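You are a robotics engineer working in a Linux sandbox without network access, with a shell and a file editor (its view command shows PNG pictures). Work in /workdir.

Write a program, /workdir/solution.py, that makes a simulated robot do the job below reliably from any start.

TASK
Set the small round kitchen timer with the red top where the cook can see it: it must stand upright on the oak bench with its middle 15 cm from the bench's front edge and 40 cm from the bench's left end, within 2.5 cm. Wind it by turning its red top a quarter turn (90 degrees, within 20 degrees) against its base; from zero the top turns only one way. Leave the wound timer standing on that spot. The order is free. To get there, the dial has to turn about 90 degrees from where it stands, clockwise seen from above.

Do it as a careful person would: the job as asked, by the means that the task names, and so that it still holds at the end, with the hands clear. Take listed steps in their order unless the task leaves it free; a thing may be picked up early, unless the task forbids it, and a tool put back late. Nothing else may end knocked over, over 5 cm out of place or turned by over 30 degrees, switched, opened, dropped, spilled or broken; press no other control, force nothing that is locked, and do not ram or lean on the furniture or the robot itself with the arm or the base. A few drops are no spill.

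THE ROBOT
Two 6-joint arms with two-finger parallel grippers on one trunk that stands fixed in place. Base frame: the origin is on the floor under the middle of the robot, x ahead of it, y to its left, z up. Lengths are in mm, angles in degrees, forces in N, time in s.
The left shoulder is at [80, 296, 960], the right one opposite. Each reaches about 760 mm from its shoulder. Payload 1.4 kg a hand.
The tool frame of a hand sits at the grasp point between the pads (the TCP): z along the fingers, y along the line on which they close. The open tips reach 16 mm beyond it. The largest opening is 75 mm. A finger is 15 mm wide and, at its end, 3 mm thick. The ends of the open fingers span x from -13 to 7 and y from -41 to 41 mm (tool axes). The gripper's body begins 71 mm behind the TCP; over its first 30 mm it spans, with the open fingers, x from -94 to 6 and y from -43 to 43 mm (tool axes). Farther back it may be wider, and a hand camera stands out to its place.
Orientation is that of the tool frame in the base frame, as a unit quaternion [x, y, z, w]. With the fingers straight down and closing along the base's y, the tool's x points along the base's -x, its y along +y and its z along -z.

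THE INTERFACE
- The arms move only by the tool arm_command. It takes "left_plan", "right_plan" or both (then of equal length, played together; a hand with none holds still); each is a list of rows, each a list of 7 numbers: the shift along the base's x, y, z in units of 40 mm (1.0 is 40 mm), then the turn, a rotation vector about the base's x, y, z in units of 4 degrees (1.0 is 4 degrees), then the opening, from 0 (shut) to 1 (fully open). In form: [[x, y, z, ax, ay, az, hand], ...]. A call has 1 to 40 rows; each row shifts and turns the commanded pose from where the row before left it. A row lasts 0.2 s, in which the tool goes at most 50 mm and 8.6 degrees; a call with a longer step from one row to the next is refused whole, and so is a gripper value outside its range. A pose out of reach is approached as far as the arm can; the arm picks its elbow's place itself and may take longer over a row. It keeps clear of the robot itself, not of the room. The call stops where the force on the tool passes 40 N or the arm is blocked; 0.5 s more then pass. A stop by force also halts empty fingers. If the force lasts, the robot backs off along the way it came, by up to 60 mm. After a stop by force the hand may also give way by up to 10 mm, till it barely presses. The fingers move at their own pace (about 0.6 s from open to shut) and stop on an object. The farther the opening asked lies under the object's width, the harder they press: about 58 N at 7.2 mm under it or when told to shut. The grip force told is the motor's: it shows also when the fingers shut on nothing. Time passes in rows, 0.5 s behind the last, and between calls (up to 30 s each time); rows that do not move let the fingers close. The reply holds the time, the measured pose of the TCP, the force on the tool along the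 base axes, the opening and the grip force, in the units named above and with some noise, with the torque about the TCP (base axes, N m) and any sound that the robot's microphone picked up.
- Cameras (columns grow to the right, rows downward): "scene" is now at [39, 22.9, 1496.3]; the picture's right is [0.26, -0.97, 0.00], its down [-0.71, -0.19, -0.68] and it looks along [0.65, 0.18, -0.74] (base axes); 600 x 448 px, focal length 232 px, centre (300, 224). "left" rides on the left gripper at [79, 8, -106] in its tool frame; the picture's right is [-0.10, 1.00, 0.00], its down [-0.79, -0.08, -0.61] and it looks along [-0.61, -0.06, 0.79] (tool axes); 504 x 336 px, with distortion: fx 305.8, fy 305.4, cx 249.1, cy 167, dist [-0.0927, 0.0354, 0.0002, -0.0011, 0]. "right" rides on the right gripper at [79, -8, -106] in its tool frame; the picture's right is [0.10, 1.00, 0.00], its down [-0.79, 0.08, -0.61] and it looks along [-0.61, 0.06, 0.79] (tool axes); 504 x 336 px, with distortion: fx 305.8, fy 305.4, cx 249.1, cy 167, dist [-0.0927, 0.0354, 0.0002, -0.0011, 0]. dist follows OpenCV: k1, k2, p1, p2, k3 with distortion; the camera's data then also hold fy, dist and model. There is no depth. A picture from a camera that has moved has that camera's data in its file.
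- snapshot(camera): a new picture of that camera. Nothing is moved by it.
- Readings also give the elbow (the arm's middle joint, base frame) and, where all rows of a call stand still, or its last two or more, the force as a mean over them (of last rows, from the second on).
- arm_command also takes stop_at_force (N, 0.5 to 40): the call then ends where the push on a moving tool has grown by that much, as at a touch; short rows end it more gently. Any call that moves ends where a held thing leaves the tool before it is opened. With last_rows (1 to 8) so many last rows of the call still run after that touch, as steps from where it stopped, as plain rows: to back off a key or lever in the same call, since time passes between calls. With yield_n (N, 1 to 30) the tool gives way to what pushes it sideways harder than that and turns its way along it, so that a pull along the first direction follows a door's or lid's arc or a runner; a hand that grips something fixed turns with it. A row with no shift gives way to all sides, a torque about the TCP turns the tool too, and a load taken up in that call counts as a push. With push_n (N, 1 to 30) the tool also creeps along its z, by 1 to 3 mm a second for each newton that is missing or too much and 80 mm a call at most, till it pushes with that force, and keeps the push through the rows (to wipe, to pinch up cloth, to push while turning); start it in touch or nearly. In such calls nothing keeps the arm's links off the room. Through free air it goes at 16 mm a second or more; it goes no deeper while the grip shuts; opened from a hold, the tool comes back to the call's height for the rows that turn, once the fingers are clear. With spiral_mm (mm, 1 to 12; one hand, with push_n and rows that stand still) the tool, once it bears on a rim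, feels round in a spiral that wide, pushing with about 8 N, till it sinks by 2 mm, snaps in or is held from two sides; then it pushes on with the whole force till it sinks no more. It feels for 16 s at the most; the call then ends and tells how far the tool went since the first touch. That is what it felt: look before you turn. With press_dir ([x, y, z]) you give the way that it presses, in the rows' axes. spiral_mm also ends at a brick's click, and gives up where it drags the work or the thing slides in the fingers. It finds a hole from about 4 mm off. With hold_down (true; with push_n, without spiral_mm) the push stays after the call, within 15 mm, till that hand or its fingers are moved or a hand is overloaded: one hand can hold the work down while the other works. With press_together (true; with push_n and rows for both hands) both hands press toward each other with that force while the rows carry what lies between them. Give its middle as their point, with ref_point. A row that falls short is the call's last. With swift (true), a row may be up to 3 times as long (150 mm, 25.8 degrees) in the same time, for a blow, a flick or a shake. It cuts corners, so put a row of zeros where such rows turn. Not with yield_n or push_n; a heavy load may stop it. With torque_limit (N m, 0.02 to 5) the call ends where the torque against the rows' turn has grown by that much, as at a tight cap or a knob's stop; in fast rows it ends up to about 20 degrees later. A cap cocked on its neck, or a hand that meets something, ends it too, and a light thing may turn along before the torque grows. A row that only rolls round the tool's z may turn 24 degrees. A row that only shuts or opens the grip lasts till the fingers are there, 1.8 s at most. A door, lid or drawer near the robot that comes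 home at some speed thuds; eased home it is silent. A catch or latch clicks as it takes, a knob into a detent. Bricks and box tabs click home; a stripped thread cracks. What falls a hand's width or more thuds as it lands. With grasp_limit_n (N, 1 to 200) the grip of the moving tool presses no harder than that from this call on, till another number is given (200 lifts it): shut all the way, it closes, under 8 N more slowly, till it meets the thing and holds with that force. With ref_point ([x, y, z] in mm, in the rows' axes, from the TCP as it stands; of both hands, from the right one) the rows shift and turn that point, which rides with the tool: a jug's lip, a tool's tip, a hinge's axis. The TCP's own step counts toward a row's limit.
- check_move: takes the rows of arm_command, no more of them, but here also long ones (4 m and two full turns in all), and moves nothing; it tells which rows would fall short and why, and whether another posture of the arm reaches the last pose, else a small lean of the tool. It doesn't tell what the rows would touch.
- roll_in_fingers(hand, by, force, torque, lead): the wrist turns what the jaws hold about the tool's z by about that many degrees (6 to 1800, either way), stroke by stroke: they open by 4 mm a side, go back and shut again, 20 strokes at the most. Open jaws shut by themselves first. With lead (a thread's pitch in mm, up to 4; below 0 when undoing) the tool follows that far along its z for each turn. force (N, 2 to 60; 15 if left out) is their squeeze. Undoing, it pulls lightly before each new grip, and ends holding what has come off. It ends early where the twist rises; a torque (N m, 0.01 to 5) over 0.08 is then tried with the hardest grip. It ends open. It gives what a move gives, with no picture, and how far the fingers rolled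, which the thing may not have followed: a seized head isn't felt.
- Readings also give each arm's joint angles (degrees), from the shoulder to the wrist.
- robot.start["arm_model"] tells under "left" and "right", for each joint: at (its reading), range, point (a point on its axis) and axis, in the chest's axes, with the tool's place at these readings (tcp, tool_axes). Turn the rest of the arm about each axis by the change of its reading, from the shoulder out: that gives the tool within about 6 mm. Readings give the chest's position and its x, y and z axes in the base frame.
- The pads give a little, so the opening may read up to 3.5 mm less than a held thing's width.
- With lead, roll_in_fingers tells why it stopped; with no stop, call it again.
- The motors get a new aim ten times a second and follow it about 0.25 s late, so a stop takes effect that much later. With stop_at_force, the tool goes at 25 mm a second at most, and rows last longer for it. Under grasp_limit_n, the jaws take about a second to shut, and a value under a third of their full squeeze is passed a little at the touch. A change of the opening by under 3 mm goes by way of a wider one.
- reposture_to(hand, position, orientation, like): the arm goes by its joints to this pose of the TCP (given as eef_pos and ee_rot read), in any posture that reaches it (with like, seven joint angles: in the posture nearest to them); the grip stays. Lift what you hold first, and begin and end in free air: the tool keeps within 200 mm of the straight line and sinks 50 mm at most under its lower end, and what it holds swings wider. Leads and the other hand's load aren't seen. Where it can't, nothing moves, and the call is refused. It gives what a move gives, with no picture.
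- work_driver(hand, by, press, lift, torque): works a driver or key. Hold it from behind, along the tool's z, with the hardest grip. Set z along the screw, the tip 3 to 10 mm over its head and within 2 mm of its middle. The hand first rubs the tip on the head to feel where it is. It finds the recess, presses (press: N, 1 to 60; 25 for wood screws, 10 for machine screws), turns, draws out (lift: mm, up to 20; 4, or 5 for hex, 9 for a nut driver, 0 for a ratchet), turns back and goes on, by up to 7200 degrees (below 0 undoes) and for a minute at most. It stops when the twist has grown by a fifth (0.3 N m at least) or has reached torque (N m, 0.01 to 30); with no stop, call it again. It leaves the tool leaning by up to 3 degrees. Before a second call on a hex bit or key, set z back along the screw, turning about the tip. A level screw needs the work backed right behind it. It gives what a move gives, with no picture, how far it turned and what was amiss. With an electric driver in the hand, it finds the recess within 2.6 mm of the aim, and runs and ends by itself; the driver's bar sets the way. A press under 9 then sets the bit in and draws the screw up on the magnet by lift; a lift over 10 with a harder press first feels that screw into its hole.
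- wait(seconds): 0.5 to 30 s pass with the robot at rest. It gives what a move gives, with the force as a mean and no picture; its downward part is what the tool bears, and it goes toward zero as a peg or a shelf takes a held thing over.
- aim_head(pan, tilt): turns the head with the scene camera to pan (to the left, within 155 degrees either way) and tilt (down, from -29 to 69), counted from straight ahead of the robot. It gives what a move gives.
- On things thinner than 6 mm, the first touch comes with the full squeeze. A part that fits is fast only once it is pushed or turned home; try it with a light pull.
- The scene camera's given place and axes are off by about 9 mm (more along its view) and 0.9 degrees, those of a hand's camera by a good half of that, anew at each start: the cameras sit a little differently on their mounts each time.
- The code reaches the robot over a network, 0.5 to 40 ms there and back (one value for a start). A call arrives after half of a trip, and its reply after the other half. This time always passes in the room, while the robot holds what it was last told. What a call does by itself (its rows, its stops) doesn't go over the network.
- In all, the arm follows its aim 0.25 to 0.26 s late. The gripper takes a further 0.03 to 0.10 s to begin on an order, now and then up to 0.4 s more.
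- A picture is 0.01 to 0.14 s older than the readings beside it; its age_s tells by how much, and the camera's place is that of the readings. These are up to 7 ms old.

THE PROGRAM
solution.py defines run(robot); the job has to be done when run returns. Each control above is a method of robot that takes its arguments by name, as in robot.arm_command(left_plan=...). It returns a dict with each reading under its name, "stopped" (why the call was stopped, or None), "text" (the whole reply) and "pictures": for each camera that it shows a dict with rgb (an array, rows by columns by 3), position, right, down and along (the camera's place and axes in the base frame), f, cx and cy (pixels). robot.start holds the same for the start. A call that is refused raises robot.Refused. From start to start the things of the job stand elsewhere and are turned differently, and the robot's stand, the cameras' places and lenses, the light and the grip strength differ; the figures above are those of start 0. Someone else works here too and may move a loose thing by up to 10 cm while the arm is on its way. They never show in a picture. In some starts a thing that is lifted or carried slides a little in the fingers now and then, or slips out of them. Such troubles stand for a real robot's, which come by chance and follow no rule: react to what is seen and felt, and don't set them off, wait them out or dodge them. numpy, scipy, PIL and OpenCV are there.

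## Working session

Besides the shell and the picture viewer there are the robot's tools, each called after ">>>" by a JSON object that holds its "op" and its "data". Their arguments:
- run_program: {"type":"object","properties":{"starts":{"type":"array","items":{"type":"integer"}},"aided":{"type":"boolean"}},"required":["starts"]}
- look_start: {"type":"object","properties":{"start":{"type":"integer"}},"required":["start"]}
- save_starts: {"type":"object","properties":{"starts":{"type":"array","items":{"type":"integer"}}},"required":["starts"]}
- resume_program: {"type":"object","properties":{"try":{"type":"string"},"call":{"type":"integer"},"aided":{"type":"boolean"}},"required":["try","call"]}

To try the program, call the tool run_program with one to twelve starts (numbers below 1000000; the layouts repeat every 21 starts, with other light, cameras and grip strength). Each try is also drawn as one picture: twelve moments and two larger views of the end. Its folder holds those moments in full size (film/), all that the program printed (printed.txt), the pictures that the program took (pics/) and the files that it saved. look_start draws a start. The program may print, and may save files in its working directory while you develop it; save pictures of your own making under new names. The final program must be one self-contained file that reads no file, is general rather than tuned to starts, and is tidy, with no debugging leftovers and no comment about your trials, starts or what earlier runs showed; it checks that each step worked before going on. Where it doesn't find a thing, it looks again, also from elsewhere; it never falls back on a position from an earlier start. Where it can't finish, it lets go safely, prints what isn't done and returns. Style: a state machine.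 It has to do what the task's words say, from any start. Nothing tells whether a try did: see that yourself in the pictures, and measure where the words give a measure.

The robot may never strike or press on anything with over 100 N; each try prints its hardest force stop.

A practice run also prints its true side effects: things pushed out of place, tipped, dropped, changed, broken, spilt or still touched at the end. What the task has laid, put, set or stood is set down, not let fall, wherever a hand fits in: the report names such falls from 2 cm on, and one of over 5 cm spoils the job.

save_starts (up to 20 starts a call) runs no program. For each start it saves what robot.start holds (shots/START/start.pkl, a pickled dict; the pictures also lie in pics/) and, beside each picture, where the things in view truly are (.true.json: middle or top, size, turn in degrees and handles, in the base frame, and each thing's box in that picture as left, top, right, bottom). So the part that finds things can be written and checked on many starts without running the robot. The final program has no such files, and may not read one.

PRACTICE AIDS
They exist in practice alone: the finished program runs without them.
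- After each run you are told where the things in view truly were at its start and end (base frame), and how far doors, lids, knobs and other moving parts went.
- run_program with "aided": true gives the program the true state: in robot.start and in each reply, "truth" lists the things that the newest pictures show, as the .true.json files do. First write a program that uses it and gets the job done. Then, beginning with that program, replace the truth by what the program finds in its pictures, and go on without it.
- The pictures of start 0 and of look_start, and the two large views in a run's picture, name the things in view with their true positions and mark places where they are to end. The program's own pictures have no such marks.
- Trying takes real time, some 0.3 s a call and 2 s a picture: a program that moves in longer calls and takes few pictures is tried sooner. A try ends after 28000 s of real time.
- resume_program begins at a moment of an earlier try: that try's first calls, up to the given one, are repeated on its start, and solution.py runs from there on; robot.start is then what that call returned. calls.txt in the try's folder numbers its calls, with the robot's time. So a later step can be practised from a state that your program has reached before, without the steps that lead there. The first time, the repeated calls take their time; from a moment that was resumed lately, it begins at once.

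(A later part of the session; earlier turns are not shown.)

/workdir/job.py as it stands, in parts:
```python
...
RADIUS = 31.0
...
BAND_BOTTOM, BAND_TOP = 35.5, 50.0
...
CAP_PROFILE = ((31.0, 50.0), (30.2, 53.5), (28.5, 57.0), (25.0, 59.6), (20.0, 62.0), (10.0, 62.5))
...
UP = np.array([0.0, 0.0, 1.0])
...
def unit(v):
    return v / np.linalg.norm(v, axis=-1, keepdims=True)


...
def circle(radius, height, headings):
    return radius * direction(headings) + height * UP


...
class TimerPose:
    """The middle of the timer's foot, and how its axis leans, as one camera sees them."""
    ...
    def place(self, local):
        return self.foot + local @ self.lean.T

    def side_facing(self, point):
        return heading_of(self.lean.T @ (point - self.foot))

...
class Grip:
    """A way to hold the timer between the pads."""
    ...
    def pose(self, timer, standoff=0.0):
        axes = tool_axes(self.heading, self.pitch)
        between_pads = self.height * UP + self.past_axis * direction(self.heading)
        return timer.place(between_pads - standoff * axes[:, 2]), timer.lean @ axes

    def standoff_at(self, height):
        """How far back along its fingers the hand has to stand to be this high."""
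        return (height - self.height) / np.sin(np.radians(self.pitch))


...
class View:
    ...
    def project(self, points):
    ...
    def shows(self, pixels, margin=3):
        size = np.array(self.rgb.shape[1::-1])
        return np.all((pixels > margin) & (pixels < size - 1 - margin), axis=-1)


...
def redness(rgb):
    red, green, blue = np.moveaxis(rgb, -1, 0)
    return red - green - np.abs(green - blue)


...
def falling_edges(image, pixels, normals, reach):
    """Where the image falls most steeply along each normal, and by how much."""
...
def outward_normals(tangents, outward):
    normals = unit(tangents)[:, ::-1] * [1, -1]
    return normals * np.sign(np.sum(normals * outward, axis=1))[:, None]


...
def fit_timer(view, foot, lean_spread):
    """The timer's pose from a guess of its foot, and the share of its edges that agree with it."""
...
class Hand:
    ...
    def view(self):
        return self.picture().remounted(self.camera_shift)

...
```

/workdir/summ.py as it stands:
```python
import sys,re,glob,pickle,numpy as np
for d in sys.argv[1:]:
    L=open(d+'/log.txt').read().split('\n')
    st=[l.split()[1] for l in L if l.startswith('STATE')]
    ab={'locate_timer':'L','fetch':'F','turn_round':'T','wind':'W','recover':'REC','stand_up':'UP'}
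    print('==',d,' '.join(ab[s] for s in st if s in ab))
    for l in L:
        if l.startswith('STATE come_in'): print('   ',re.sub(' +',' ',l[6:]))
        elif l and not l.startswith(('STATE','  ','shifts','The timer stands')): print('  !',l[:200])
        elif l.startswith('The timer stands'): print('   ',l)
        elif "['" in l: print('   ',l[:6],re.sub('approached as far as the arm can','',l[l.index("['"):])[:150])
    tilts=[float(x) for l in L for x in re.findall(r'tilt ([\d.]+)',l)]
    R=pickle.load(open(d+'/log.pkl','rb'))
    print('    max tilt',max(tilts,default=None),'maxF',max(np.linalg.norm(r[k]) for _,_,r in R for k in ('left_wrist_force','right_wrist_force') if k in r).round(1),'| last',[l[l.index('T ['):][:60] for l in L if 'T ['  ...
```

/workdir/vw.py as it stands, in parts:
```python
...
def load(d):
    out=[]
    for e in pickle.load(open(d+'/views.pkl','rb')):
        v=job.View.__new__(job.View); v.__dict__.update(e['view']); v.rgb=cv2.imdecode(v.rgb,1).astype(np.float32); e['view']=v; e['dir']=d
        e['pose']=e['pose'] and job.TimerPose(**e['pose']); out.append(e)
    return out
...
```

```bash
cd /workdir && cat job.py | sed -n 898,1020p; python3 summ.py runs/011_start*; ls shots | head -50
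```

```text
    # Planning

    @property
    def wound(self):
        return self.dial_read and WIND_RANGE[0] <= self.dial <= WIND_RANGE[1]

    def fit_for_winding(self, foot, slack=0.0):
        """Whether the left hand can work all round a timer that stands here."""
        headings = self.left.bearing(foot) + np.linspace(-SWING, SWING, 9)
        return (self.bench.depth(foot) >= WORK_DEPTH - slack
                and flat_distance(foot, self.left.shoulder) <= WORK_RADIUS + slack
                and all(self.space.clearance(foot, Grip(h, WORK_PITCH, 0.0)) > 45.0 - slack for h in headings))

    def winding_place(self):
        """The place nearest to the spot that is fit for winding."""
        places = [self.bench.spot - forward * self.bench.inward - leftward * self.bench.rightward
                  for forward in np.linspace(0.0, FROM_FRONT - WORK_DEPTH - 1.0, 5) for leftward in range(-100, 250, 10)]
        places = [place for place in places if self.fit_for_winding(place)]
        if not places:
            raise Trouble("there is no room to wind the timer")
        return min(places, key=lambda place: flat_distance(place, self.bench.spot))

    def landing(self, hand, grip):
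        """The place nearest to the destination, along the bench, that the hand can reach in this grip."""
        foot = self.destination
        for _ in range(30):
            pose = replace(grip, heading=hand.bearing(foot)).pose(TimerPose(foot, np.eye(3)))
            if hand.spare_reach(*pose) >= 20.0:
                break
            foot = foot - 10.0 * np.sign(hand.shoulder[1]) * self.bench.rightward
        return foot

    def turn_to_face(self, heading):
        """The turn that makes the pointer face a hand of this heading; a half turn while it is hidden."""
        return 180.0 if self.pointer is None else wrap(heading + 180.0 - self.pointer)

    def over_front_strip(self, position, heading):
        """The point at travel height, back along heading from position, that is over the bench's free front."""
        ahead = direction(heading)
        back = np.clip((self.bench.depth(position) - 120.0) / max(0.5, ahead @ self.bench.inward), 0.0, 250.0)
        return np.append((position - back * ahead)[:2], self.bench.level + TRAVEL_HEIGHT)

    # Moving

    def hover_at(self, grip):
        """Swing the open hand round the timer to where it stands off this grip, and look."""
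        hand, self.grip = self.hand, grip
        middle = hand.bearing(self.timer.foot)
        hand.orbit(self.timer, grip.heading - middle - wrap(hand.heading - middle))
        hand.move(*grip.pose(self.timer, grip.standoff_at(HOVER_HEIGHT)))
        self.watch_timer(leeway=20.0)

    def carry(self, route):
        """Take the held timer low over the bench through (foot, heading) pairs, and set it down at the last."""
        self.on_spot = False
        self.watch_timer()
        hand, start, heading = self.hand, self.timer, self.grip.heading
        foot_in_tool = hand.axes.T @ (start.foot - hand.position)
        lift = CARRY_HEIGHT
        for foot, next_heading in [(start.foot, heading)] + route:
            parts = int(abs(next_heading - heading) // 100) + 1
            for heading in np.linspace(heading, next_heading, parts + 1)[1:]:
                axes = start.lean @ tool_axes(heading, self.grip.pitch)
                resting = np.append(foot[:2], start.foot[2]) - axes @ foot_in_tool
                hand.move(resting + lift * UP, axes, speed=120.0)
                for _ in range(3):
                    if hand.holding and hand.position[2] - resting[2] < 7.0:
                        lift += 5.0
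                        hand.shift(5.0 * UP)
                if not hand.holding:
                    raise Trouble("the timer has slipped out of the fingers")
        self.timer = TimerPose(hand.position + hand.axes @ foot_in_tool, start.lean)
        self.watch_timer(leeway=25.0)
        slid = self.timer.foot - hand.position - hand.axes @ foot_in_tool
        hand.shift(-slid * [1, 1, 0])
        self.set_down(hand, resting[2] - slid[2])
        self.timer = TimerPose(np.append(foot[:2], start.foot[2]), start.lean)

    def set_down(self, hand, resting_height):
        """Lower the held timer until the bench stops it, and open the fingers."""
        hand.shift(UP * min(0.0, resting_height - hand.aim[2]), speed=40.0)
        for _ in range(10):
            before = hand.position[2]
            hand.shift(-4.0 * UP)
            if before - hand.position[2] < 1.2 and hand.aim[2] < hand.position[2] - 8.0:
                break
        hand.shift(4.0 * UP)
        hand.set_fingers(1.0)

    def let_go(self, hand):
        if hand.holding:
            self.set_down(hand, self.levels.get(hand.side, self.bench.level) + self.grip.height)
        elif hand.opening < 1.0:
            hand.set_fingers(1.0)

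    def back_off(self, hand):
        """Draw the hand back along its fingers until they clear the timer, taking up the arm's sag."""
        rise = self.levels.get(hand.side, self.bench.level) + HOVER_HEIGHT - hand.position[2]
        if rise > 8.0:
            distance = min(100.0, rise / np.sin(np.radians(hand.pitch)))
            hand.move(hand.position - distance * hand.axes[:, 2] + 6.0 * UP, speed=100.0)

    def withdraw(self, hand):
        """Back out the way the hand came in, and park it."""
        if not hand.parked:
            self.back_off(hand)
            axes = tool_axes(hand.bearing(hand.position), 65.0) if hand.pitch > 65.0 else None
            hand.move(self.over_front_strip(hand.position, hand.heading), axes)
            self.park(hand)

    def park(self, hand):
        heading = np.sign(hand.shoulder[1]) * 60.0
        position = hand.shoulder + 260.0 * direction(heading)
        hand.move(np.append(position[:2], self.bench.level + TRAVEL_HEIGHT + 10.0), tool_axes(heading, 70.0))
        hand.aim_from_reading()
        hand.parked = True


def run(robot):
    Job(robot).run()
== runs/011_start1 L REC L REC L REC L REC L REC L REC L REC L REC L
    The timer stands 324 mm from its spot and is wound by 0 degrees.
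  ! locate_timer: there is no room to wind the timer
    The timer stands 324 mm from its spot and is wound by 0 degrees.
  ! locate_timer: there is no room to wind the timer
    The timer stands 324 mm from its spot and is wound by 0 degrees.
  ! locate_timer: there is no room to wind the timer
    The timer stands 324 mm from its spot and is wound by 0 degrees.
  ! locate_timer: there is no room to wind the timer
    The timer stands 324 mm from its spot and is wound by 0 degrees.
  ! locate_timer: there is no room to wind the timer
    The timer stands 324 mm from its spot and is wound by 0 degrees.
  ! locate_timer: there is no room to wind the timer
    The timer stands 324 mm from its spot and is wound by 0 degrees.
  ! locate_timer: there is no room to wind the timer
    The timer stands 324 mm from its spot and is wound by 0 degrees.
  ! locate_timer: there is no room to wind the timer
    The timer stands 324 mm from its spot and is wound by 0 degrees.
  ! locate_timer: there is no room to wind the timer
  ! Not finished: too many steps went wrong.
  ! The timer is not known to stand on its spot.
  ! The timer is not wound by a quarter turn; it was last read at 0 degrees.
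    max tilt 0.0 maxF 4.6 | last ['T [542, -230, 921] yaw -90 tilt 0 dial 0  '] []
== runs/011_start16 L REC L F L T T W L F L
    The timer stands 410 mm from its spot and is wound by 0 degrees.
    come_in [-37.5 26. 52.5 -5.5] right
  ! come_in: the timer is 50 mm from where it was
    The timer stands 413 mm from its spot and is wound by 0 degrees.
    come_in [-15.6 22. 54. -7. ] right
    The timer stands 54 mm from its spot and is wound by 0 degrees.
    come_in [-23.2 74. 40. 3. ] left
      #69  ['left hand out of reach, : row 1 (row 1: joint 4 at its end (1 is at the shoulder); short by 8.0 mm and 0.0 degrees)']
      #92  ['left hand out of reach, : row 6 (row 6: joint 4 at its end (1 is at the shoulder); short by 6.0 mm and 0.0 degrees)']
    The timer stands 63 mm from its spot and is wound by 96 degrees.
    come_in [-24.6 55. 40. 2. ] left
    The timer stands 2 mm from its spot and is wound by 97 degrees.
  ! Done.
    max tilt 7.0 maxF 12.1 | last ['T [494, 142, 921] yaw -116 tilt 0 dial 97.2'] ['spot [493.7 145.1 899.4] d']
== runs/011_start2 L REC L F L W L F L
    The timer stands 455 mm from its spot and is wound by 0 degrees.
    come_in [ 0.4 50. 40. 2. ] right
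  ! close_in: the hand's camera shows no upright timer
    The timer stands 431 mm from its spot and is wound by -1 degrees.
    come_in [ 1.8 50. 40. 2. ] right
    The timer stands 45 mm from its spot and is wound by 3 degrees.
    come_in [-21.4 74. 40. 3. ] left
    The timer stands 44 mm from its spot and is wound by 95 degrees.
    come_in [-21.9 55. 40. 2. ] left
    The timer stands 2 mm from its spot and is wound by 90 degrees.
  ! Done.
    max tilt 4.0 maxF 16.1 | last ['T [490, 142, 921] yaw -90 tilt 0 dial 89.8'] ['spot [491.8 142.9 901.6] d']
== runs/011_start3 L F REC L F L T T W L F L
    The timer stands 335 mm from its spot and is wound by 0 degrees.
    come_in [15.7 50. 40. 2. ] right
      #31  ['stopped in row 10 (right hand): the held thing left the tool; the commanded pose is now the measured one']
  ! fetch: the right arm was stopped: stopped in row 10 (right hand): the held thing left the tool; the commanded pose is now the measured one
    The timer stands 322 mm from its spot and is wound by 6 degrees.
    come_in [16. 55. 40. 2.] right
    The timer stands 12 mm from its spot and is wound by 6 degrees.
    come_in [-24.9 74. 40. 3. ] left
    The timer stands 23 mm from its spot and is wound by 95 degrees.
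    come_in [-26.4 55. 40. 2. ] left
    The timer stands 4 mm from its spot and is wound by 92 degrees.
  ! Done.
    max tilt 6.0 maxF 13.8 | last ['T [448, 139, 921] yaw -115 tilt 0 dial 90.7'] ['spot [441.5 136.4 906.3] d']
0
1
10
11
12
13
14
15
16
17
18
19
2
20
21
22
23
24
25
26
27
28
29
3
30
31
32
33
34
35
36
37
38
39
4
5
6
7
8
9
```

View /workdir/pics/d.png

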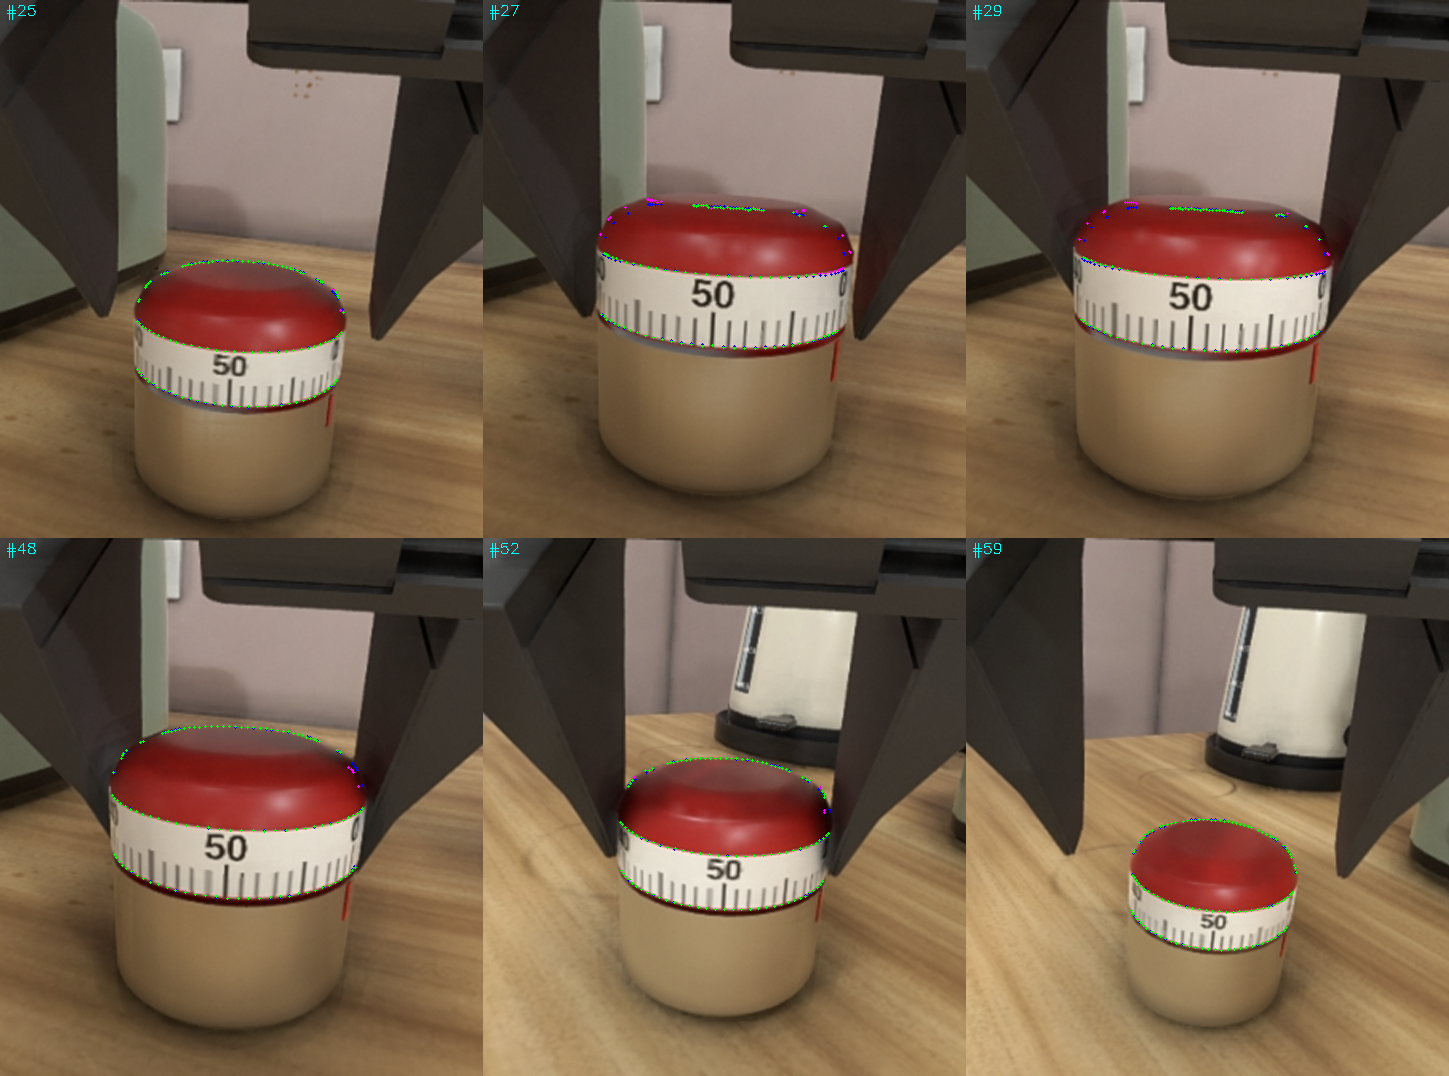

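```bash
cd /workdir && cat > t6.py <<'EOF'
import numpy as np, job, vw, cv2
from job import *
np.set_printoptions(precision=1,suppress=True,linewidth=200)
orig=job.timer_edges
def mk(mode):
    def timer_edges(view, pose, reach):
        red = redness(view.rgb)
        cap = np.vstack([circle(r, z, np.arange(0.0, 360.0, 5.0)) for r, z in CAP_PROFILE])
        pixels = view.project(pose.place(cap))
        hull = cv2.convexHull(pixels.astype(np.float32), returnPoints=False)[:, 0]
        cap, pixels = cap[hull], pixels[hull]
        tangents = unit(np.roll(pixels, -1, axis=0) - pixels) + unit(pixels - np.roll(pixels, 1, axis=0))
        dome = (cap[:, 2] > BAND_TOP)&(cap[:,2]<mode)
        points, normals = [cap[dome]], [outward_normals(tangents, pixels - pixels.mean(axis=0))[dome]]
        matches = [falling_edges(red, pixels[dome], normals[0], reach)]
        for height, image in ((BAND_TOP, red), (BAND_BOTTOM, view.rgb[..., 1])):
            rim = circle(RADIUS, height, pose.side_facing(view.position) + np.arange(-66.0, 67.0, 4.0))
            pixels = view.project(pose.place(rim))
            points.append(rim)
            normals.append(outward_normals(np.gradient(pixels, axis=0), view.project(pose.place(rim - UP)) - pixels))
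            matches.append(falling_edges(image, pixels, normals[-1], reach))
        edges, contrast = (np.concatenate(parts) for parts in zip(*matches))
        found = (contrast > 10) & view.shows(edges)
        return np.vstack(points)[found], edges[found], np.vstack(normals)[found], len(edges)
    return timer_edges
for d in ('runs/011_start3','runs/011_start2','runs/011_start16'):
    print(d)
    for e in vw.load(d):
        if e['pose'] is None: print(e['n'],None); continue
        v=e['view']; p=e['pose']
        el=np.degrees(np.arcsin(unit(v.position-p.place(62*UP))@p.lean[:,2]))
        s=f"{e['n']:4d} {e['side'][0]} el {el:5.1f} d {np.linalg.norm(v.position-p.foot):4.0f}"
        for mode in (99,61,58):
            job.timer_edges=mk(mode)
            q,sh=job.fit_timer(v,p.foot,5.0)
            s+=f" | {q.foot} {Rotation.from_matrix(q.lean).as_rotvec(degrees=True)[:2]} {sh:.2f}" if q else ' | None'
        if el<35: print(s)
EOF
python3 t6.py
```

```text
runs/011_start3
  21 r el  22.9 d  241 | [ 628.8 -132.1  916.1] [-0.7 -2.9] 1.00 | [ 628.9 -132.1  916.3] [-0.5 -3.1] 1.00 | [ 629.  -132.1  916.5] [-0.5 -3.4] 1.00
  23 r el  19.7 d  208 | [ 628.1 -132.3  916. ] [-0.7 -2.9] 1.00 | [ 628.2 -132.2  916.4] [-0.5 -3.3] 1.00 | [ 628.3 -132.1  916.5] [-0.4 -3.5] 1.00
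  25 r el  12.9 d  170 | [ 627.2 -132.2  915.3] [-0.5 -3.2] 0.99 | [ 627.3 -132.2  915.5] [-0.5 -3.4] 0.99 | [ 627.2 -132.1  915.5] [-0.4 -3.4] 0.99
  27 r el   1.6 d  142 | [ 626.  -132.4  911.7] [-1.1  0.5] 0.79 | [ 625.6 -133.1  914.3] [-0.4 -3. ] 0.99 | [ 625.5 -133.1  914.4] [-0.3 -3.2] 1.00
  29 r el   1.5 d  141 | [ 626.1 -132.2  911.9] [-1.9  0.4] 0.86 | [ 625.7 -131.   914.1] [-0.3 -2.4] 0.94 | [ 625.7 -131.1  914.1] [-0.3 -2.4] 0.97
  40 r el  28.9 d  247 | [ 603.8 -138.8  914.4] [-0.5 -2.9] 1.00 | [ 603.8 -138.8  914.4] [-0.5 -2.9] 1.00 | [ 604.  -138.7  914.6] [-0.4 -3.3] 1.00
  42 r el  25.6 d  210 | [ 603.  -139.7  914.3] [-0.5 -2.9] 1.00 | [ 603.1 -139.6  914.5] [-0.4 -3.1] 1.00 | [ 603.2 -139.6  914.6] [-0.3 -3.3] 1.00
  44 r el  16.5 d  170 | [ 601.1 -140.2  913.2] [-0.6 -3. ] 0.99 | [ 601.2 -140.3  913.5] [-0.5 -3.4] 1.00 | [ 601.2 -140.2  913.5] [-0.4 -3.3] 1.00
  46 r el   9.8 d  144 | [ 600.  -140.1  912.7] [-0.3 -3. ] 1.00 | [ 600.1 -140.   912.9] [-0.2 -3.3] 1.00 | [ 600.1 -140.   913. ] [-0.2 -3.4] 1.00
  48 r el   9.8 d  144 | [ 600.2 -140.   913. ] [-0.3 -3.1] 0.96 | [ 600.2 -138.6  912. ] [ 0.2 -1.8] 0.96 | [ 600.2 -139.7  912.7] [-0.2 -2.7] 0.95
  52 r el  14.3 d  168 | [442.5 151.1 918.9] [-0.1 -3.6] 0.95 | [442.5 151.2 919.3] [ 0.2 -3.8] 0.95 | [442.5 151.2 919.4] [ 0.4 -3.9] 0.95
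  59 r el  22.6 d  212 | [435.6 147.2 919.2] [ 2.  -2.2] 1.00 | [435.6 147.4 919.5] [ 2.3 -2.5] 1.00 | [435.7 147.5 919.7] [ 2.5 -2.6] 1.00
  81 l el  34.4 d  180 | [439.2 118.4 905.5] [-2.1 -2.1] 0.94 | [439.2 118.4 905.5] [-2.1 -2.1] 0.94 | [439.2 118.4 905.5] [-2.2 -2.1] 0.93
  85 l el  24.4 d  148 | [437.8 119.5 905.2] [-1.8 -2.1] 0.98 | [437.8 119.3 905.4] [-2.2 -2.1] 0.98 | [437.8 119.2 905.5] [-2.3 -2. ] 0.98
  87 l el  24.3 d  148 | [439.6 119.5 905.2] [-1.8 -2.1] 0.96 | [439.6 119.3 905.4] [-2.1 -2.1] 0.95 | [439.5 119.2 905.5] [-2.3 -2.1] 0.93
  92 l el  26.6 d  149 | [432.5 120.  923.8] [-1.  -2.7] 0.97 | [432.6 120.1 924. ] [-0.8 -2.9] 0.97 | [432.7 120.1 924.1] [-0.9 -3.1] 0.97
 116 l el  24.7 d  150 | [436.1 114.6 905.2] [-1.4 -2. ] 0.96 | [436.3 114.3 905.5] [-1.8 -2.2] 0.99 | [436.4 114.2 905.6] [-2.  -2.3] 0.99
 118 l el  24.6 d  149 | [437.9 115.3 905.3] [-1.3 -1.9] 0.92 | [438.2 115.2 905.5] [-1.6 -2.1] 0.95 | [438.2 115.1 905.6] [-1.7 -2.1] 0.92
 121 l el  24.7 d  149 | [431.5 116.6 918.1] [-1.3  0.2] 0.96 | [431.7 116.6 918.5] [-1.3 -0.3] 0.97 | [431.9 116.5 918.6] [-1.3 -0.5] 1.00
 136 l el  30.2 d  163 | [435.5 116.5 905.1] [-0.9 -1.5] 1.00 | [435.5 116.5 905.1] [-0.9 -1.5] 1.00 | [435.7 116.6 905.4] [-0.8 -1.9] 1.00
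 138 l el  30.1 d  163 | [435.9 114.9 905.1] [-0.9 -1.5] 1.00 | [435.9 114.9 905.1] [-0.9 -1.4] 1.00 | [436.1 114.9 905.3] [-0.8 -1.8] 1.00
 141 l el  30.1 d  163 | [437.2 114.3 905.2] [-1.2 -2.3] 1.00 | [437.2 114.3 905.1] [-1.2 -2.3] 1.00 | [437.4 114.2 905.4] [-1.3 -2.6] 1.00
 143 l el  30.0 d  163 | [437.5 113.  905.3] [-1.5 -2.4] 0.97 | [437.5 113.  905.3] [-1.5 -2.4] 0.97 | [437.7 113.  905.5] [-1.6 -2.7] 0.97
 145 l el  29.9 d  163 | [437.8 112.  905.7] [-1.5 -3. ] 0.95 | [437.8 112.  905.7] [-1.5 -3. ] 0.95 | [438.  111.8 905.8] [-1.7 -3.2] 0.93
 147 l el  29.9 d  163 | [437.8 111.  905.5] [-1.4 -3.4] 0.96 | [437.7 111.  905.5] [-1.4 -3.4] 0.96 | [437.8 110.9 905.6] [-1.5 -3.5] 0.94
 158 l el  26.8 d  241 | [439.8 108.7 910.4] [-0.7 -1.9] 1.00 | [439.8 108.7 910.5] [-0.8 -2. ] 1.00 | [440.  108.6 910.6] [-0.9 -2.2] 1.00
 160 l el  22.2 d  200 | [438.3 109.7 909.6] [-0.7 -1.8] 1.00 | [438.4 109.7 909.9] [-0.8 -2.1] 1.00 | [438.5 109.7 910.1] [-0.9 -2.3] 1.00
 162 l el  13.4 d  167 | [437.1 110.1 908.7] [-0.9 -1.7] 0.97 | [437.1 110.1 908.8] [-1.  -1.7] 0.97 | [437.1 109.9 908.4] [-0.9 -1.3] 0.96
 164 l el   1.3 d  140 | [436.5 111.3 906. ] [0.6 1.2] 0.83 | [436.4 111.8 908.4] [-0.9 -1.9] 0.99 | [436.5 111.9 908.6] [-1.  -2.2] 0.99
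 166 l el   1.2 d  140 | [435.1 109.2 906.2] [0.1 1.5] 0.89 | [435.7 110.3 908.4] [-0.9 -1.6] 0.95 | [435.6 110.2 908.4] [-1.  -1.6] 0.95
 169 l el   1.4 d  139 | [439.8 138.6 916.6] [2.5 5.8] 0.84 | [439.9 138.7 918.6] [1.1 3.1] 0.94 | [440.  138.7 918.7] [1. 3.] 0.96
 177 l el  23.5 d  197 | [454.  133.5 909.4] [-0.7 -2. ] 1.00 | [454.2 133.4 909.7] [-0.8 -2.3] 1.00 | [454.3 133.4 909.8] [-0.9 -2.5] 1.00
runs/011_start2
  23 r el  22.5 d  243 | [ 605.9 -294.   894.2] [2.4 2.3] 1.00 | [ 606.  -294.   894.5] [2.5 1.9] 1.00 | [ 606.1 -294.   894.7] [2.5 1.6] 1.00
  25 r el  17.9 d  203 | [ 606.3 -294.9  896. ] [2.4 2.3] 1.00 | [ 606.5 -294.8  896.3] [2.5 1.8] 1.00 | [ 606.5 -294.8  896.5] [2.5 1.6] 1.00
27 None
  35 r el  23.7 d  245 | [ 523.4 -280.   893.8] [2.3 2.4] 1.00 | [ 523.5 -279.9  894. ] [2.4 2.1] 1.00 | [ 523.6 -279.9  894.3] [2.4 1.8] 1.00
  37 r el  16.9 d  203 | [ 524.2 -283.7  895.7] [2.4 2.5] 1.00 | [ 524.4 -283.7  895.9] [2.4 2.1] 1.00 | [ 524.5 -283.7  896.1] [2.4 1.8] 1.00
  39 r el  10.5 d  167 | [ 525.6 -284.4  896.7] [2.4 2.3] 1.00 | [ 525.6 -284.4  896.9] [2.4 2. ] 1.00 | [ 525.6 -284.4  896.9] [2.4 2. ] 1.00
  41 r el   0.3 d  140 | [ 526.1 -282.6  896.2] [2.8 4.8] 0.93 | [ 525.9 -284.1  897.9] [2.4 2.1] 1.00 | [ 525.9 -284.   898.1] [2.5 1.9] 1.00
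  43 r el   0.2 d  140 | [ 526.4 -283.5  896.1] [2.9 4.8] 0.87 | [ 526.2 -284.9  897.7] [2.4 2.4] 0.97 | [ 526.1 -284.9  897.9] [2.4 2.2] 0.99
  47 r el  10.2 d  153 | [447.  143.4 903.8] [4.2 2.3] 0.96 | [446.9 143.3 903.9] [4.2 2.3] 0.94 | [447.  143.2 904. ] [4.4 2.1] 0.97
  56 r el  15.3 d  194 | [446.4 138.6 901.6] [1.  3.9] 1.00 | [446.5 138.6 901.8] [1.3 3.6] 1.00 | [446.6 138.6 902. ] [1.5 3.4] 1.00
  79 l el  35.0 d  164 | [450.1 140.5 905.5] [-2. -2.] 1.00 | [450.1 140.5 905.5] [-2. -2.] 1.00 | [450.3 140.6 905.6] [-1.9 -2.2] 1.00
  81 l el  33.8 d  163 | [449.4 139.9 905.4] [-1.6 -1.3] 1.00 | [449.4 139.9 905.4] [-1.6 -1.3] 1.00 | [449.6 139.9 905.6] [-1.6 -1.6] 1.00
  83 l el  33.4 d  163 | [448.2 138.9 905.3] [-1.4 -1.4] 1.00 | [448.2 138.9 905.3] [-1.4 -1.4] 1.00 | [448.4 138.9 905.4] [-1.5 -1.6] 1.00
  85 l el  32.8 d  163 | [448.1 137.4 905.6] [-1.3 -1.9] 0.99 | [448.1 137.4 905.6] [-1.3 -1.9] 0.99 | [448.2 137.3 905.7] [-1.5 -2.1] 0.99
  87 l el  32.7 d  163 | [447.8 137.6 905.3] [-1.2 -1.8] 0.98 | [447.8 137.6 905.3] [-1.2 -1.8] 0.98 | [447.9 137.4 905.4] [-1.4 -2. ] 0.98
  98 l el  28.2 d  242 | [451.7 133.5 909.7] [-1.8 -1. ] 1.00 | [451.7 133.5 909.7] [-1.8 -1. ] 1.00 | [452.  133.5 910. ] [-1.9 -1.5] 1.00
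 100 l el  24.5 d  206 | [451.4 132.8 909.3] [-1.9 -1. ] 1.00 | [451.5 132.8 909.5] [-2.1 -1.3] 1.00 | [451.7 132.7 909.7] [-2.2 -1.6] 1.00
 102 l el  16.8 d  171 | [449.5 134.2 908.6] [-1.7 -0.6] 0.98 | [449.6 134.3 909. ] [-1.9 -1.1] 1.00 | [449.6 134.3 909.2] [-1.9 -1.3] 1.00
 104 l el   7.9 d  144 | [448.8 134.3 908.5] [-1.9 -0.7] 0.96 | [448.8 134.4 908.7] [-1.9 -1. ] 1.00 | [448.9 134.4 908.9] [-1.9 -1.2] 1.00
 106 l el   7.6 d  144 | [449.2 133.8 908.4] [-1.9 -0.8] 0.92 | [449.  133.8 908.5] [-1.9 -0.8] 0.95 | [449.  133.8 908.4] [-1.8 -0.6] 0.96
 110 l el   3.6 d  147 | [486.2 135.5 917.4] [-0.4  6.1] 0.72 | [486.6 137.3 920.2] [-0.8  2.2] 0.91 | [486.5 137.3 920.1] [-0.7  2.4] 0.96
 120 l el  22.8 d  205 | [493.7 137.  910.1] [-1.7 -0.8] 1.00 | [493.7 136.9 910.4] [-1.8 -1.2] 1.00 | [493.8 137.  910.7] [-1.9 -1.5] 1.00
runs/011_start16
  23 r el   8.1 d  292 | [ 688.3 -224.2  898.4] [1.9 0. ] 0.90 | [ 687.7 -224.   898.7] [ 1.7 -0.1] 0.88 | [ 687.6 -224.   898.9] [ 1.6 -0.2] 0.87
  25 r el   2.5 d  244 | [ 731.6 -199.7  900.9] [1.8 0.7] 1.00 | [ 731.5 -199.5  901.2] [1.6 0.2] 1.00 | [ 731.4 -199.5  901.3] [1.5 0. ] 1.00
  32 r el   4.3 d  290 | [ 744.8 -190.8  900.3] [2.  0.6] 1.00 | [ 744.3 -190.6  900.5] [2.  0.5] 1.00 | [ 744.1 -190.5  900.7] [2.  0.2] 1.00
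  34 r el   1.1 d  227 | [ 742.  -190.7  899.5] [2.1 1.6] 1.00 | [ 741.8 -190.8  900.1] [1.8 0.5] 1.00 | [ 741.7 -190.8  900.2] [1.8 0.4] 1.00
  36 r el  -8.1 d  162 | [ 742.8 -192.   901.5] [2.1 1.2] 0.96 | [ 742.1 -191.4  902. ] [1.9 0.2] 0.97 | [ 742.  -191.5  902.1] [1.9 0.1] 1.00
  38 r el -14.6 d  128 | [ 741.8 -191.6  902.5] [1.9 0.4] 0.80 | [ 742.  -191.7  902.7] [ 1.8 -0.1] 0.95 | [ 742.1 -191.7  902.8] [ 1.8 -0.2] 1.00
  40 r el -15.2 d  127 | [ 742.5 -190.1  903. ] [1.8 0.3] 0.79 | [ 742.8 -190.2  903.2] [ 1.7 -0.2] 0.93 | [ 742.9 -190.2  903.3] [ 1.7 -0.4] 1.00
  45 r el -15.3 d  127 | [434.3 129.2 910.3] [-0.6  1.8] 0.82 | [434.5 129.4 910.5] [-0.3  1.6] 0.95 | [434.5 129.4 910.6] [-0.1  1.4] 1.00
  53 r el   0.7 d  227 | [441.5 139.2 900.7] [0.4 2.8] 0.98 | [441.4 138.8 901.2] [1.  2.2] 1.00 | [441.3 138.5 901.3] [1.1 2.1] 1.00
  77 l el  26.3 d  154 | [439.1 137.2 901.5] [3.  3.5] 0.97 | [439.1 137.1 901.8] [2.7 3.4] 0.98 | [439.2 136.9 901.9] [2.5 3.4] 0.98
  79 l el  26.1 d  153 | [435.8 137.1 901.7] [3.  3.3] 0.95 | [436.  137.  901.9] [2.8 3.2] 0.92 | [436.1 136.9 902. ] [2.6 3.1] 0.90
 103 l el  27.6 d  155 | [437.8 129.7 901.1] [3.2 3.7] 0.99 | [437.9 129.7 901.3] [3.1 3.5] 1.00 | [438.  129.6 901.4] [2.9 3.3] 1.00
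 105 l el  27.7 d  156 | [437.2 128.6 901. ] [3.1 3.6] 0.92 | [437.2 128.6 901.1] [3.1 3.5] 0.91 | [437.3 128.5 901.2] [2.9 3.4] 0.90
 108 l el  27.5 d  155 | [436.6 131.1 912. ] [3.  5.2] 0.97 | [436.6 131.2 912.2] [3. 5.] 0.97 | [436.8 131.1 912.2] [3.  4.8] 0.97
 145 l el  27.7 d  250 | [430.9 138.4 888.6] [3.8 3.5] 1.00 | [430.9 138.4 888.6] [3.8 3.5] 1.00 | [431.2 138.3 888.9] [3.7 3.1] 1.00
 147 l el  21.8 d  209 | [432.3 136.2 891.7] [4.  3.8] 1.00 | [432.5 136.2 892. ] [3.8 3.3] 1.00 | [432.6 136.1 892.1] [3.7 3.1] 1.00
 149 l el  16.3 d  174 | [434.  134.7 894.2] [3.9 3.7] 1.00 | [434.1 134.6 894.5] [3.7 3.3] 0.99 | [434.1 134.7 894.7] [3.7 3.1] 0.99
 151 l el   9.3 d  148 | [435.8 133.6 895.6] [3.7 3.6] 0.91 | [435.8 133.6 895.7] [3.7 3.5] 0.95 | [435.8 133.9 896. ] [3.7 3.1] 0.96
 153 l el   9.2 d  147 | [436.2 133.6 895.5] [3.6 3.5] 0.88 | [436.1 133.8 895.5] [3.7 3.6] 0.90 | [436.4 133.5 894.1] [4.3 4.9] 0.96
 157 l el  19.9 d  158 | [488.1 151.9 895.6] [3.2 4.5] 0.92 | [488.5 152.  896.1] [3.1 3.8] 0.95 | [488.6 151.9 896.4] [2.9 3.5] 0.99
 165 l el  28.5 d  187 | [494.3 151.1 895. ] [3.4 3.8] 1.00 | [494.3 151.  895. ] [3.4 3.7] 1.00 | [494.5 150.9 895.2] [3.2 3.3] 1.00
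```

```bash
cd /workdir && python3 - <<'EOF'
import json,glob,numpy as np
for s in range(21):
    f=glob.glob(f'shots/{s}/pics/*scene*.true.json')[0]
    T=json.load(open(f))
    T=T if isinstance(T,list) else T.get('things',T)
    d={x['name']:x for x in T}
    if s==0: print(json.dumps(T)[:1500])
    b=[x for x in T if 'bench' in x['name']][0]; t=d.get('kitchen timer',{})
    c=b.get('centre') or b.get('top')
    print(s,'front',c[0]-380,'left',c[1]+910,'yaw',b.get('yaw'),'timer',t.get('centre'),t.get('yaw'),[(x['name'],x.get('centre')) for x in T if x['name'] not in('kitchen timer','dial') and 'bench' not in x['name']])
EOF
cat kin.py | head -60
```

```text
[{"name": "kitchen timer", "centre": [646.0, -139.0, 921.0], "size": [62.0, 62.0, 34.0], "yaw": -91.0, "tilt": 0, "foot_top_z": [904.0, 938.0], "box": [381, 217, 402, 232]}, {"name": "oak bench", "centre": [720.0, -370.0, 887.0], "size": [1820.0, 759.0, 34.0], "yaw": -90.0, "tilt": 0, "foot_top_z": [870.0, 904.0], "box": [171, 143, 600, 370]}, {"name": "dial", "centre": [646.0, -139.0, 952.0], "moves": "turns", "axis": [0.0, 0.0, -1.0], "pivot": [646.0, -139.0, 943.0], "now": 0.0, "shut_open": [0.0, 355.0], "box": [384, 208, 405, 225]}, {"name": "top drawer", "centre": [567.0, -350.0, 779.0], "handles": [[336.0, -350.0, 795.0]], "moves": "slides", "axis": [-1.0, 0.0, 0.0], "now": 0.0, "shut_open": [0.0, 475.0], "box": [346, 306, 593, 377]}, {"name": "second drawer", "centre": [567.0, -350.0, 635.0], "handles": [[336.0, -350.0, 651.0]], "moves": "slides", "axis": [-1.0, 0.0, 0.0], "now": 0.0, "shut_open": [0.0, 475.0], "box": [340, 315, 558, 386]}, {"name": "bench cupboard door", "centre": [369.0, 237.0, 510.0], "handles": [[336.0, -9.0, 747.0]], "moves": "turns", "axis": [0.0, 0.0, -1.0], "pivot": [360.0, 518.0,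 509.0], "now": 0.0, "shut_open": [0.0, 108.0], "box": [182, 262, 348, 362]}, {"name": "kettle switch", "centre": [673.0, 303.0, 942.0], "handles": [[669.0, 300.0, 946.0]], "moves": "turns", "axis": [0.5, -0.87, 0.0], "pivot": [707.0, 322.0, 942.0], "now": 0.0, "shut_open": [0.0, 14.0], "box": [267, 184, 275, 193]}, {"name": "toaster browning dial", "centre": [652.0, 5
0 front 340.0 left 540.0 yaw -90.0 timer [646.0, -139.0, 921.0] -91.0 [('top drawer', [567.0, -350.0, 779.0]), ('second drawer', [567.0, -350.0, 635.0]), ('kettle switch', [673.0, 303.0, 942.0]), ('toaster browning dial', [652.0, 50.0, 942.0])]
1 front 390.0 left 490.0 yaw -90.0 timer [542.0, -230.0, 921.0] -90.0 [('top drawer', [617.0, -400.0, 779.0]), ('pepper mill', [672.0, -350.0, 981.0]), ('second drawer', [617.0, -400.0, 635.0]), ('pepper mill head', [672.0, -350.0, 1087.0]), ('kettle switch', [723.0, 253.0, 942.0])]
2 front 340.0 left 540.0 yaw -90.0 timer [605.0, -296.0, 921.0] -132.0 [('top drawer', [567.0, -350.0, 779.0]), ('second drawer', [567.0, -350.0, 635.0]), ('kettle switch', [673.0, 303.0, 942.0])]
3 front 290.0 left 540.0 yaw -90.0 timer [621.0, -138.0, 921.0] -16.0 [('kettle switch', [623.0, 303.0, 942.0]), ('top drawer', [517.0, -350.0, 779.0]), ('toaster browning dial', [602.0, 50.0, 942.0]), ('kettle', [720.0, 327.0, 1018.0]), ('kettle lid', [721.0, 355.0, 1119.0]), ('kettle base', [720.0, 358.0, 915.0])]
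4 front 340.0 left 540.0 yaw -90.0 timer [628.0, -268.0, 921.0] 162.0 [('top drawer', [567.0, -350.0, 779.0]), ('second drawer', [567.0, -350.0, 635.0]), ('kettle switch', [673.0, 303.0, 942.0])]
5 front 340.0 left 540.0 yaw -90.0 timer [640.0, -272.0, 921.0] 27.0 [('top drawer', [567.0, -350.0, 779.0]), ('second drawer', [567.0, -350.0, 635.0]), ('kettle switch', [673.0, 303.0, 942.0])]
6 front 340.0 left 540.0 yaw -90.0 timer [651.0, -262.0, 921.0] 97.0 [('top drawer', [567.0, -350.0, 779.0]), ('second drawer', [567.0, -350.0, 635.0]), ('kettle switch', [673.0, 303.0, 942.0])]
7 front 290.0 left 590.0 yaw -90.0 timer [568.0, -125.0, 921.0] -49.0 [('kettle switch', [623.0, 353.0, 942.0]), ('toaster browning dial', [602.0, 100.0, 942.0]), ('kitchen scale tare button', [569.0, -576.0, 923.0]), ('top drawer', [517.0, -300.0, 779.0]), ('kettle', [720.0, 377.0, 1018.0]), ('dishwasher power button', [312.0, -805.0, 771.0]), ('kettle lid', [721.0, 405.0, 1119.0]), ('toaster lever', [711.0, 130.0, 1030.0]), ('kettle base', [720.0, 408.0, 915.0]), ('kitchen scale', [660.0, -530.0, 913.0])]
8 front 290.0 left 540.0 yaw -90.0 timer [557.0, -334.0, 921.0] -2.0 [('kettle switch', [623.0, 303.0, 942.0]), ('top drawer', [517.0, -350.0, 779.0]), ('toaster browning dial', [602.0, 50.0, 942.0]), ('kettle', [720.0, 327.0, 1018.0]), ('kettle lid', [721.0, 355.0, 1119.0]), ('kettle base', [720.0, 358.0, 915.0])]
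9 front 340.0 left 540.0 yaw -90.0 timer [520.0, -180.0, 921.0] -90.0 [('top drawer', [567.0, -350.0, 779.0]), ('second drawer', [567.0, -350.0, 635.0]), ('pepper mill', [650.0, -300.0, 981.0]), ('kettle switch', [673.0, 303.0, 942.0]), ('toaster browning dial', [652.0, 50.0, 942.0]), ('pepper mill head', [650.0, -300.0, 1087.0])]
10 front 290.0 left 590.0 yaw -90.0 timer [549.0, -154.0, 921.0] -18.0 [('kettle switch', [623.0, 353.0, 942.0]), ('toaster browning dial', [602.0, 100.0, 942.0]), ('kitchen scale tare button', [569.0, -576.0, 923.0]), ('top drawer', [517.0, -300.0, 779.0]), ('pepper mill head', [593.0, -250.0, 1087.0]), ('pepper mill', [593.0, -250.0, 981.0]), ('kettle', [720.0, 377.0, 1018.0]), ('kettle lid', [721.0, 405.0, 1119.0]), ('toaster lever', [711.0, 130.0, 1030.0]), ('kettle base', [720.0, 408.0, 915.0]), ('kitchen scale', [660.0, -530.0, 913.0])]
11 front 290.0 left 540.0 yaw -90.0 timer [608.0, -242.0, 921.0] -174.0 [('kettle switch', [623.0, 303.0, 942.0]), ('top drawer', [517.0, -350.0, 779.0]), ('toaster browning dial', [602.0, 50.0, 942.0]), ('kettle', [720.0, 327.0, 1018.0]), ('kettle lid', [721.0, 355.0, 1119.0]), ('kettle base', [720.0, 358.0, 915.0])]
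12 front 290.0 left 590.0 yaw -90.0 timer [550.0, -43.0, 921.0] 9.0 [('kettle switch', [623.0, 353.0, 942.0]), ('toaster browning dial', [602.0, 100.0, 942.0]), ('top drawer', [517.0, -300.0, 779.0]), ('kettle', [720.0, 377.0, 1018.0]), ('dishwasher power button', [312.0, -805.0, 771.0]), ('kettle lid', [721.0, 405.0, 1119.0]), ('toaster lever', [711.0, 130.0, 1030.0]), ('mug', [605.0, -700.0, 951.0]), ('kettle base', [720.0, 408.0, 915.0]), ('kitchen scale', [660.0, -530.0, 913.0])]
13 front 340.0 left 540.0 yaw -90.0 timer [621.0, -146.0, 921.0] 72.0 [('top drawer', [567.0, -350.0, 779.0]), ('second drawer', [567.0, -350.0, 635.0]), ('kettle switch', [673.0, 303.0, 942.0])]
14 front 390.0 left 590.0 yaw -90.0 timer [653.0, -267.0, 921.0] -170.0 [('top drawer', [617.0, -300.0, 779.0]), ('second drawer', [617.0, -300.0, 635.0]), ('kettle switch', [723.0, 353.0, 942.0]), ('toaster browning dial', [702.0, 100.0, 942.0])]
15 front 290.0 left 590.0 yaw -90.0 timer [606.0, -110.0, 921.0] 154.0 [('kettle switch', [623.0, 353.0, 942.0]), ('toaster browning dial', [602.0, 100.0, 942.0]), ('top drawer', [517.0, -300.0, 779.0]), ('kettle', [720.0, 377.0, 1018.0]), ('kettle lid', [721.0, 405.0, 1119.0]), ('toaster lever', [711.0, 130.0, 1030.0]), ('kettle base', [720.0, 408.0, 915.0]), ('kitchen scale', [660.0, -530.0, 913.0]), ('mug', [605.0, -700.0, 951.0])]
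16 front 340.0 left 540.0 yaw -90.0 timer [680.0, -219.0, 921.0] 22.0 [('top drawer', [567.0, -350.0, 779.0]), ('second drawer', [567.0, -350.0, 635.0]), ('kettle switch', [673.0, 303.0, 942.0]), ('pepper mill', [682.0, -300.0, 981.0]), ('kitchen scale tare button', [619.0, -626.0, 923.0]), ('pepper mill head', [682.0, -300.0, 1087.0])]
17 front 340.0 left 540.0 yaw -90.0 timer [702.0, -107.0, 921.0] 17.0 [('top drawer', [567.0, -350.0, 779.0]), ('second drawer', [567.0, -350.0, 635.0]), ('kettle switch', [673.0, 303.0, 942.0])]
18 front 340.0 left 540.0 yaw -90.0 timer [679.0, -72.0, 921.0] -40.0 [('top drawer', [567.0, -350.0, 779.0]), ('second drawer', [567.0, -350.0, 635.0]), ('kettle switch', [673.0, 303.0, 942.0])]
19 front 290.0 left 590.0 yaw -90.0 timer [574.0, -39.0, 921.0] -148.0 [('kettle switch', [623.0, 353.0, 942.0]), ('toaster cancel button', [605.0, 160.0, 942.0]), ('toaster browning dial', [602.0, 100.0, 942.0]), ('top drawer', [517.0, -300.0, 779.0]), ('kettle', [720.0, 377.0, 1018.0]), ('kettle lid', [721.0, 405.0, 1119.0]), ('toaster lever', [711.0, 130.0, 1030.0]), ('kitchen scale', [660.0, -530.0, 913.0]), ('kettle base', [720.0, 408.0, 915.0]), ('mug', [605.0, -700.0, 951.0])]
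20 front 340.0 left 540.0 yaw -90.0 timer [592.0, -186.0, 921.0] -128.0 [('top drawer', [567.0, -350.0, 779.0]), ('second drawer', [567.0, -350.0, 635.0]), ('kettle switch', [673.0, 303.0, 942.0])]
import numpy as np, pickle
from scipy.spatial.transform import Rotation as Rot
from scipy.optimize import least_squares
class Arm:
    def __init__(s, model, chest):
        s.at=np.array(model['at']); s.rng=np.array(model['range']); s.pt=np.array(model['point'])+chest; s.ax=np.array(model['axis'])
        s.tcp=np.array(model['tcp'])+chest; s.R=np.array(model['tool_axes']).T
        s.idx=[i for i in range(7) if s.rng[i,1]>s.rng[i,0]]
    def fk(s,q6,pts=False):
        R=np.eye(3); t=np.zeros(3); P=[]
        for k,i in enumerate(s.idx):
            P.append(R@s.pt[i]+t)
            r=Rot.from_rotvec(s.ax[i]/np.linalg.norm(s.ax[i])*np.radians(q6[k]-s.at[i])).as_matrix()
            t=t+R@(s.pt[i]-r@s.pt[i]); R=R@r
        if pts: return P
        return R@s.tcp+t, R@s.R
    def ik(s,p,R,q0=None):
        q0=s.at[s.idx] if q0 is None else q0
        def f(q):
            a,b=s.fk(q); return np.r_[a-p, 200*Rot.from_matrix(b@R.T).as_rotvec()]
        lo,hi=s.rng[s.idx].T
        r=least_squares(f,np.clip(q0,lo+.1,hi-.1),bounds=(lo,hi))
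        return r.x,np.linalg.norm(r.fun)
def toolR(head,pitch,roll=0):
    h,p=np.radians([head,pitch]); d=np.array([np.cos(h),np.sin(h),0]); up=np.array([0,0,1.])
    z=d*np.cos(p)-up*np.sin(p); y=np.cross(up,d); x=np.cross(y,z)
    return np.c_[x,y,z]@Rot.from_euler('z',roll,degrees=True).as_matrix()
st=pickle.load(open('/workdir/shots/0/start.pkl','rb'))
L=Arm(st['arm_model']['left'],np.array(st['chest position'])); Rr=Arm(st['arm_model']['right'],np.array(st['chest position']))
```

```bash
cd /workdir && python3 - <<'EOF'
import numpy as np, kin, job
from job import *
print(kin.L.rng[kin.L.idx])
for pitch in (74,70,66):
  for r in (380,410,430,450,470,490):
    out=[]
    for sw in (-70,-65,-45,0,45,65,70):
        w=0
        for h in (40,58,90,100):
            foot=np.array([60+r*np.cos(np.radians(-15)),300+r*np.sin(np.radians(-15)),904.])
            g=Grip(-15+sw,pitch,min(h,58)); p,R=g.pose(TimerPose(foot,np.eye(3)),g.standoff_at(h))
            q,e=kin.L.ik(p,R); w=max(w,e)
        out.append(round(w))
    print(pitch,r,out)
EOF
```

```text
[[-148.  173.]
 [ -88.  118.]
 [   2.  175.]
 [ -88.   88.]
 [   2.  178.]
 [-118.  118.]]
74 380 [0, 0, 0, 0, 0, 0, 0]
74 410 [0, 0, 0, 0, 0, 0, 0]
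74 430 [2, 0, 0, 0, 0, 0, 2]
74 450 [9, 6, 0, 0, 0, 6, 9]
74 470 [16, 13, 5, 0, 5, 13, 16]
74 490 [24, 21, 13, 6, 13, 22, 24]
70 380 [0, 0, 0, 0, 0, 0, 0]
70 410 [0, 0, 0, 0, 0, 0, 0]
70 430 [0, 0, 0, 0, 0, 0, 0]
70 450 [5, 2, 0, 0, 0, 2, 5]
70 470 [12, 9, 0, 0, 0, 9, 13]
70 490 [20, 17, 5, 0, 5, 17, 20]
66 380 [0, 0, 0, 0, 0, 0, 0]
66 410 [0, 0, 0, 0, 0, 0, 0]
66 430 [0, 0, 0, 0, 0, 0, 0]
66 450 [2, 0, 0, 0, 0, 0, 2]
66 470 [9, 4, 0, 0, 0, 5, 9]
66 490 [17, 12, 0, 0, 0, 12, 17]
```

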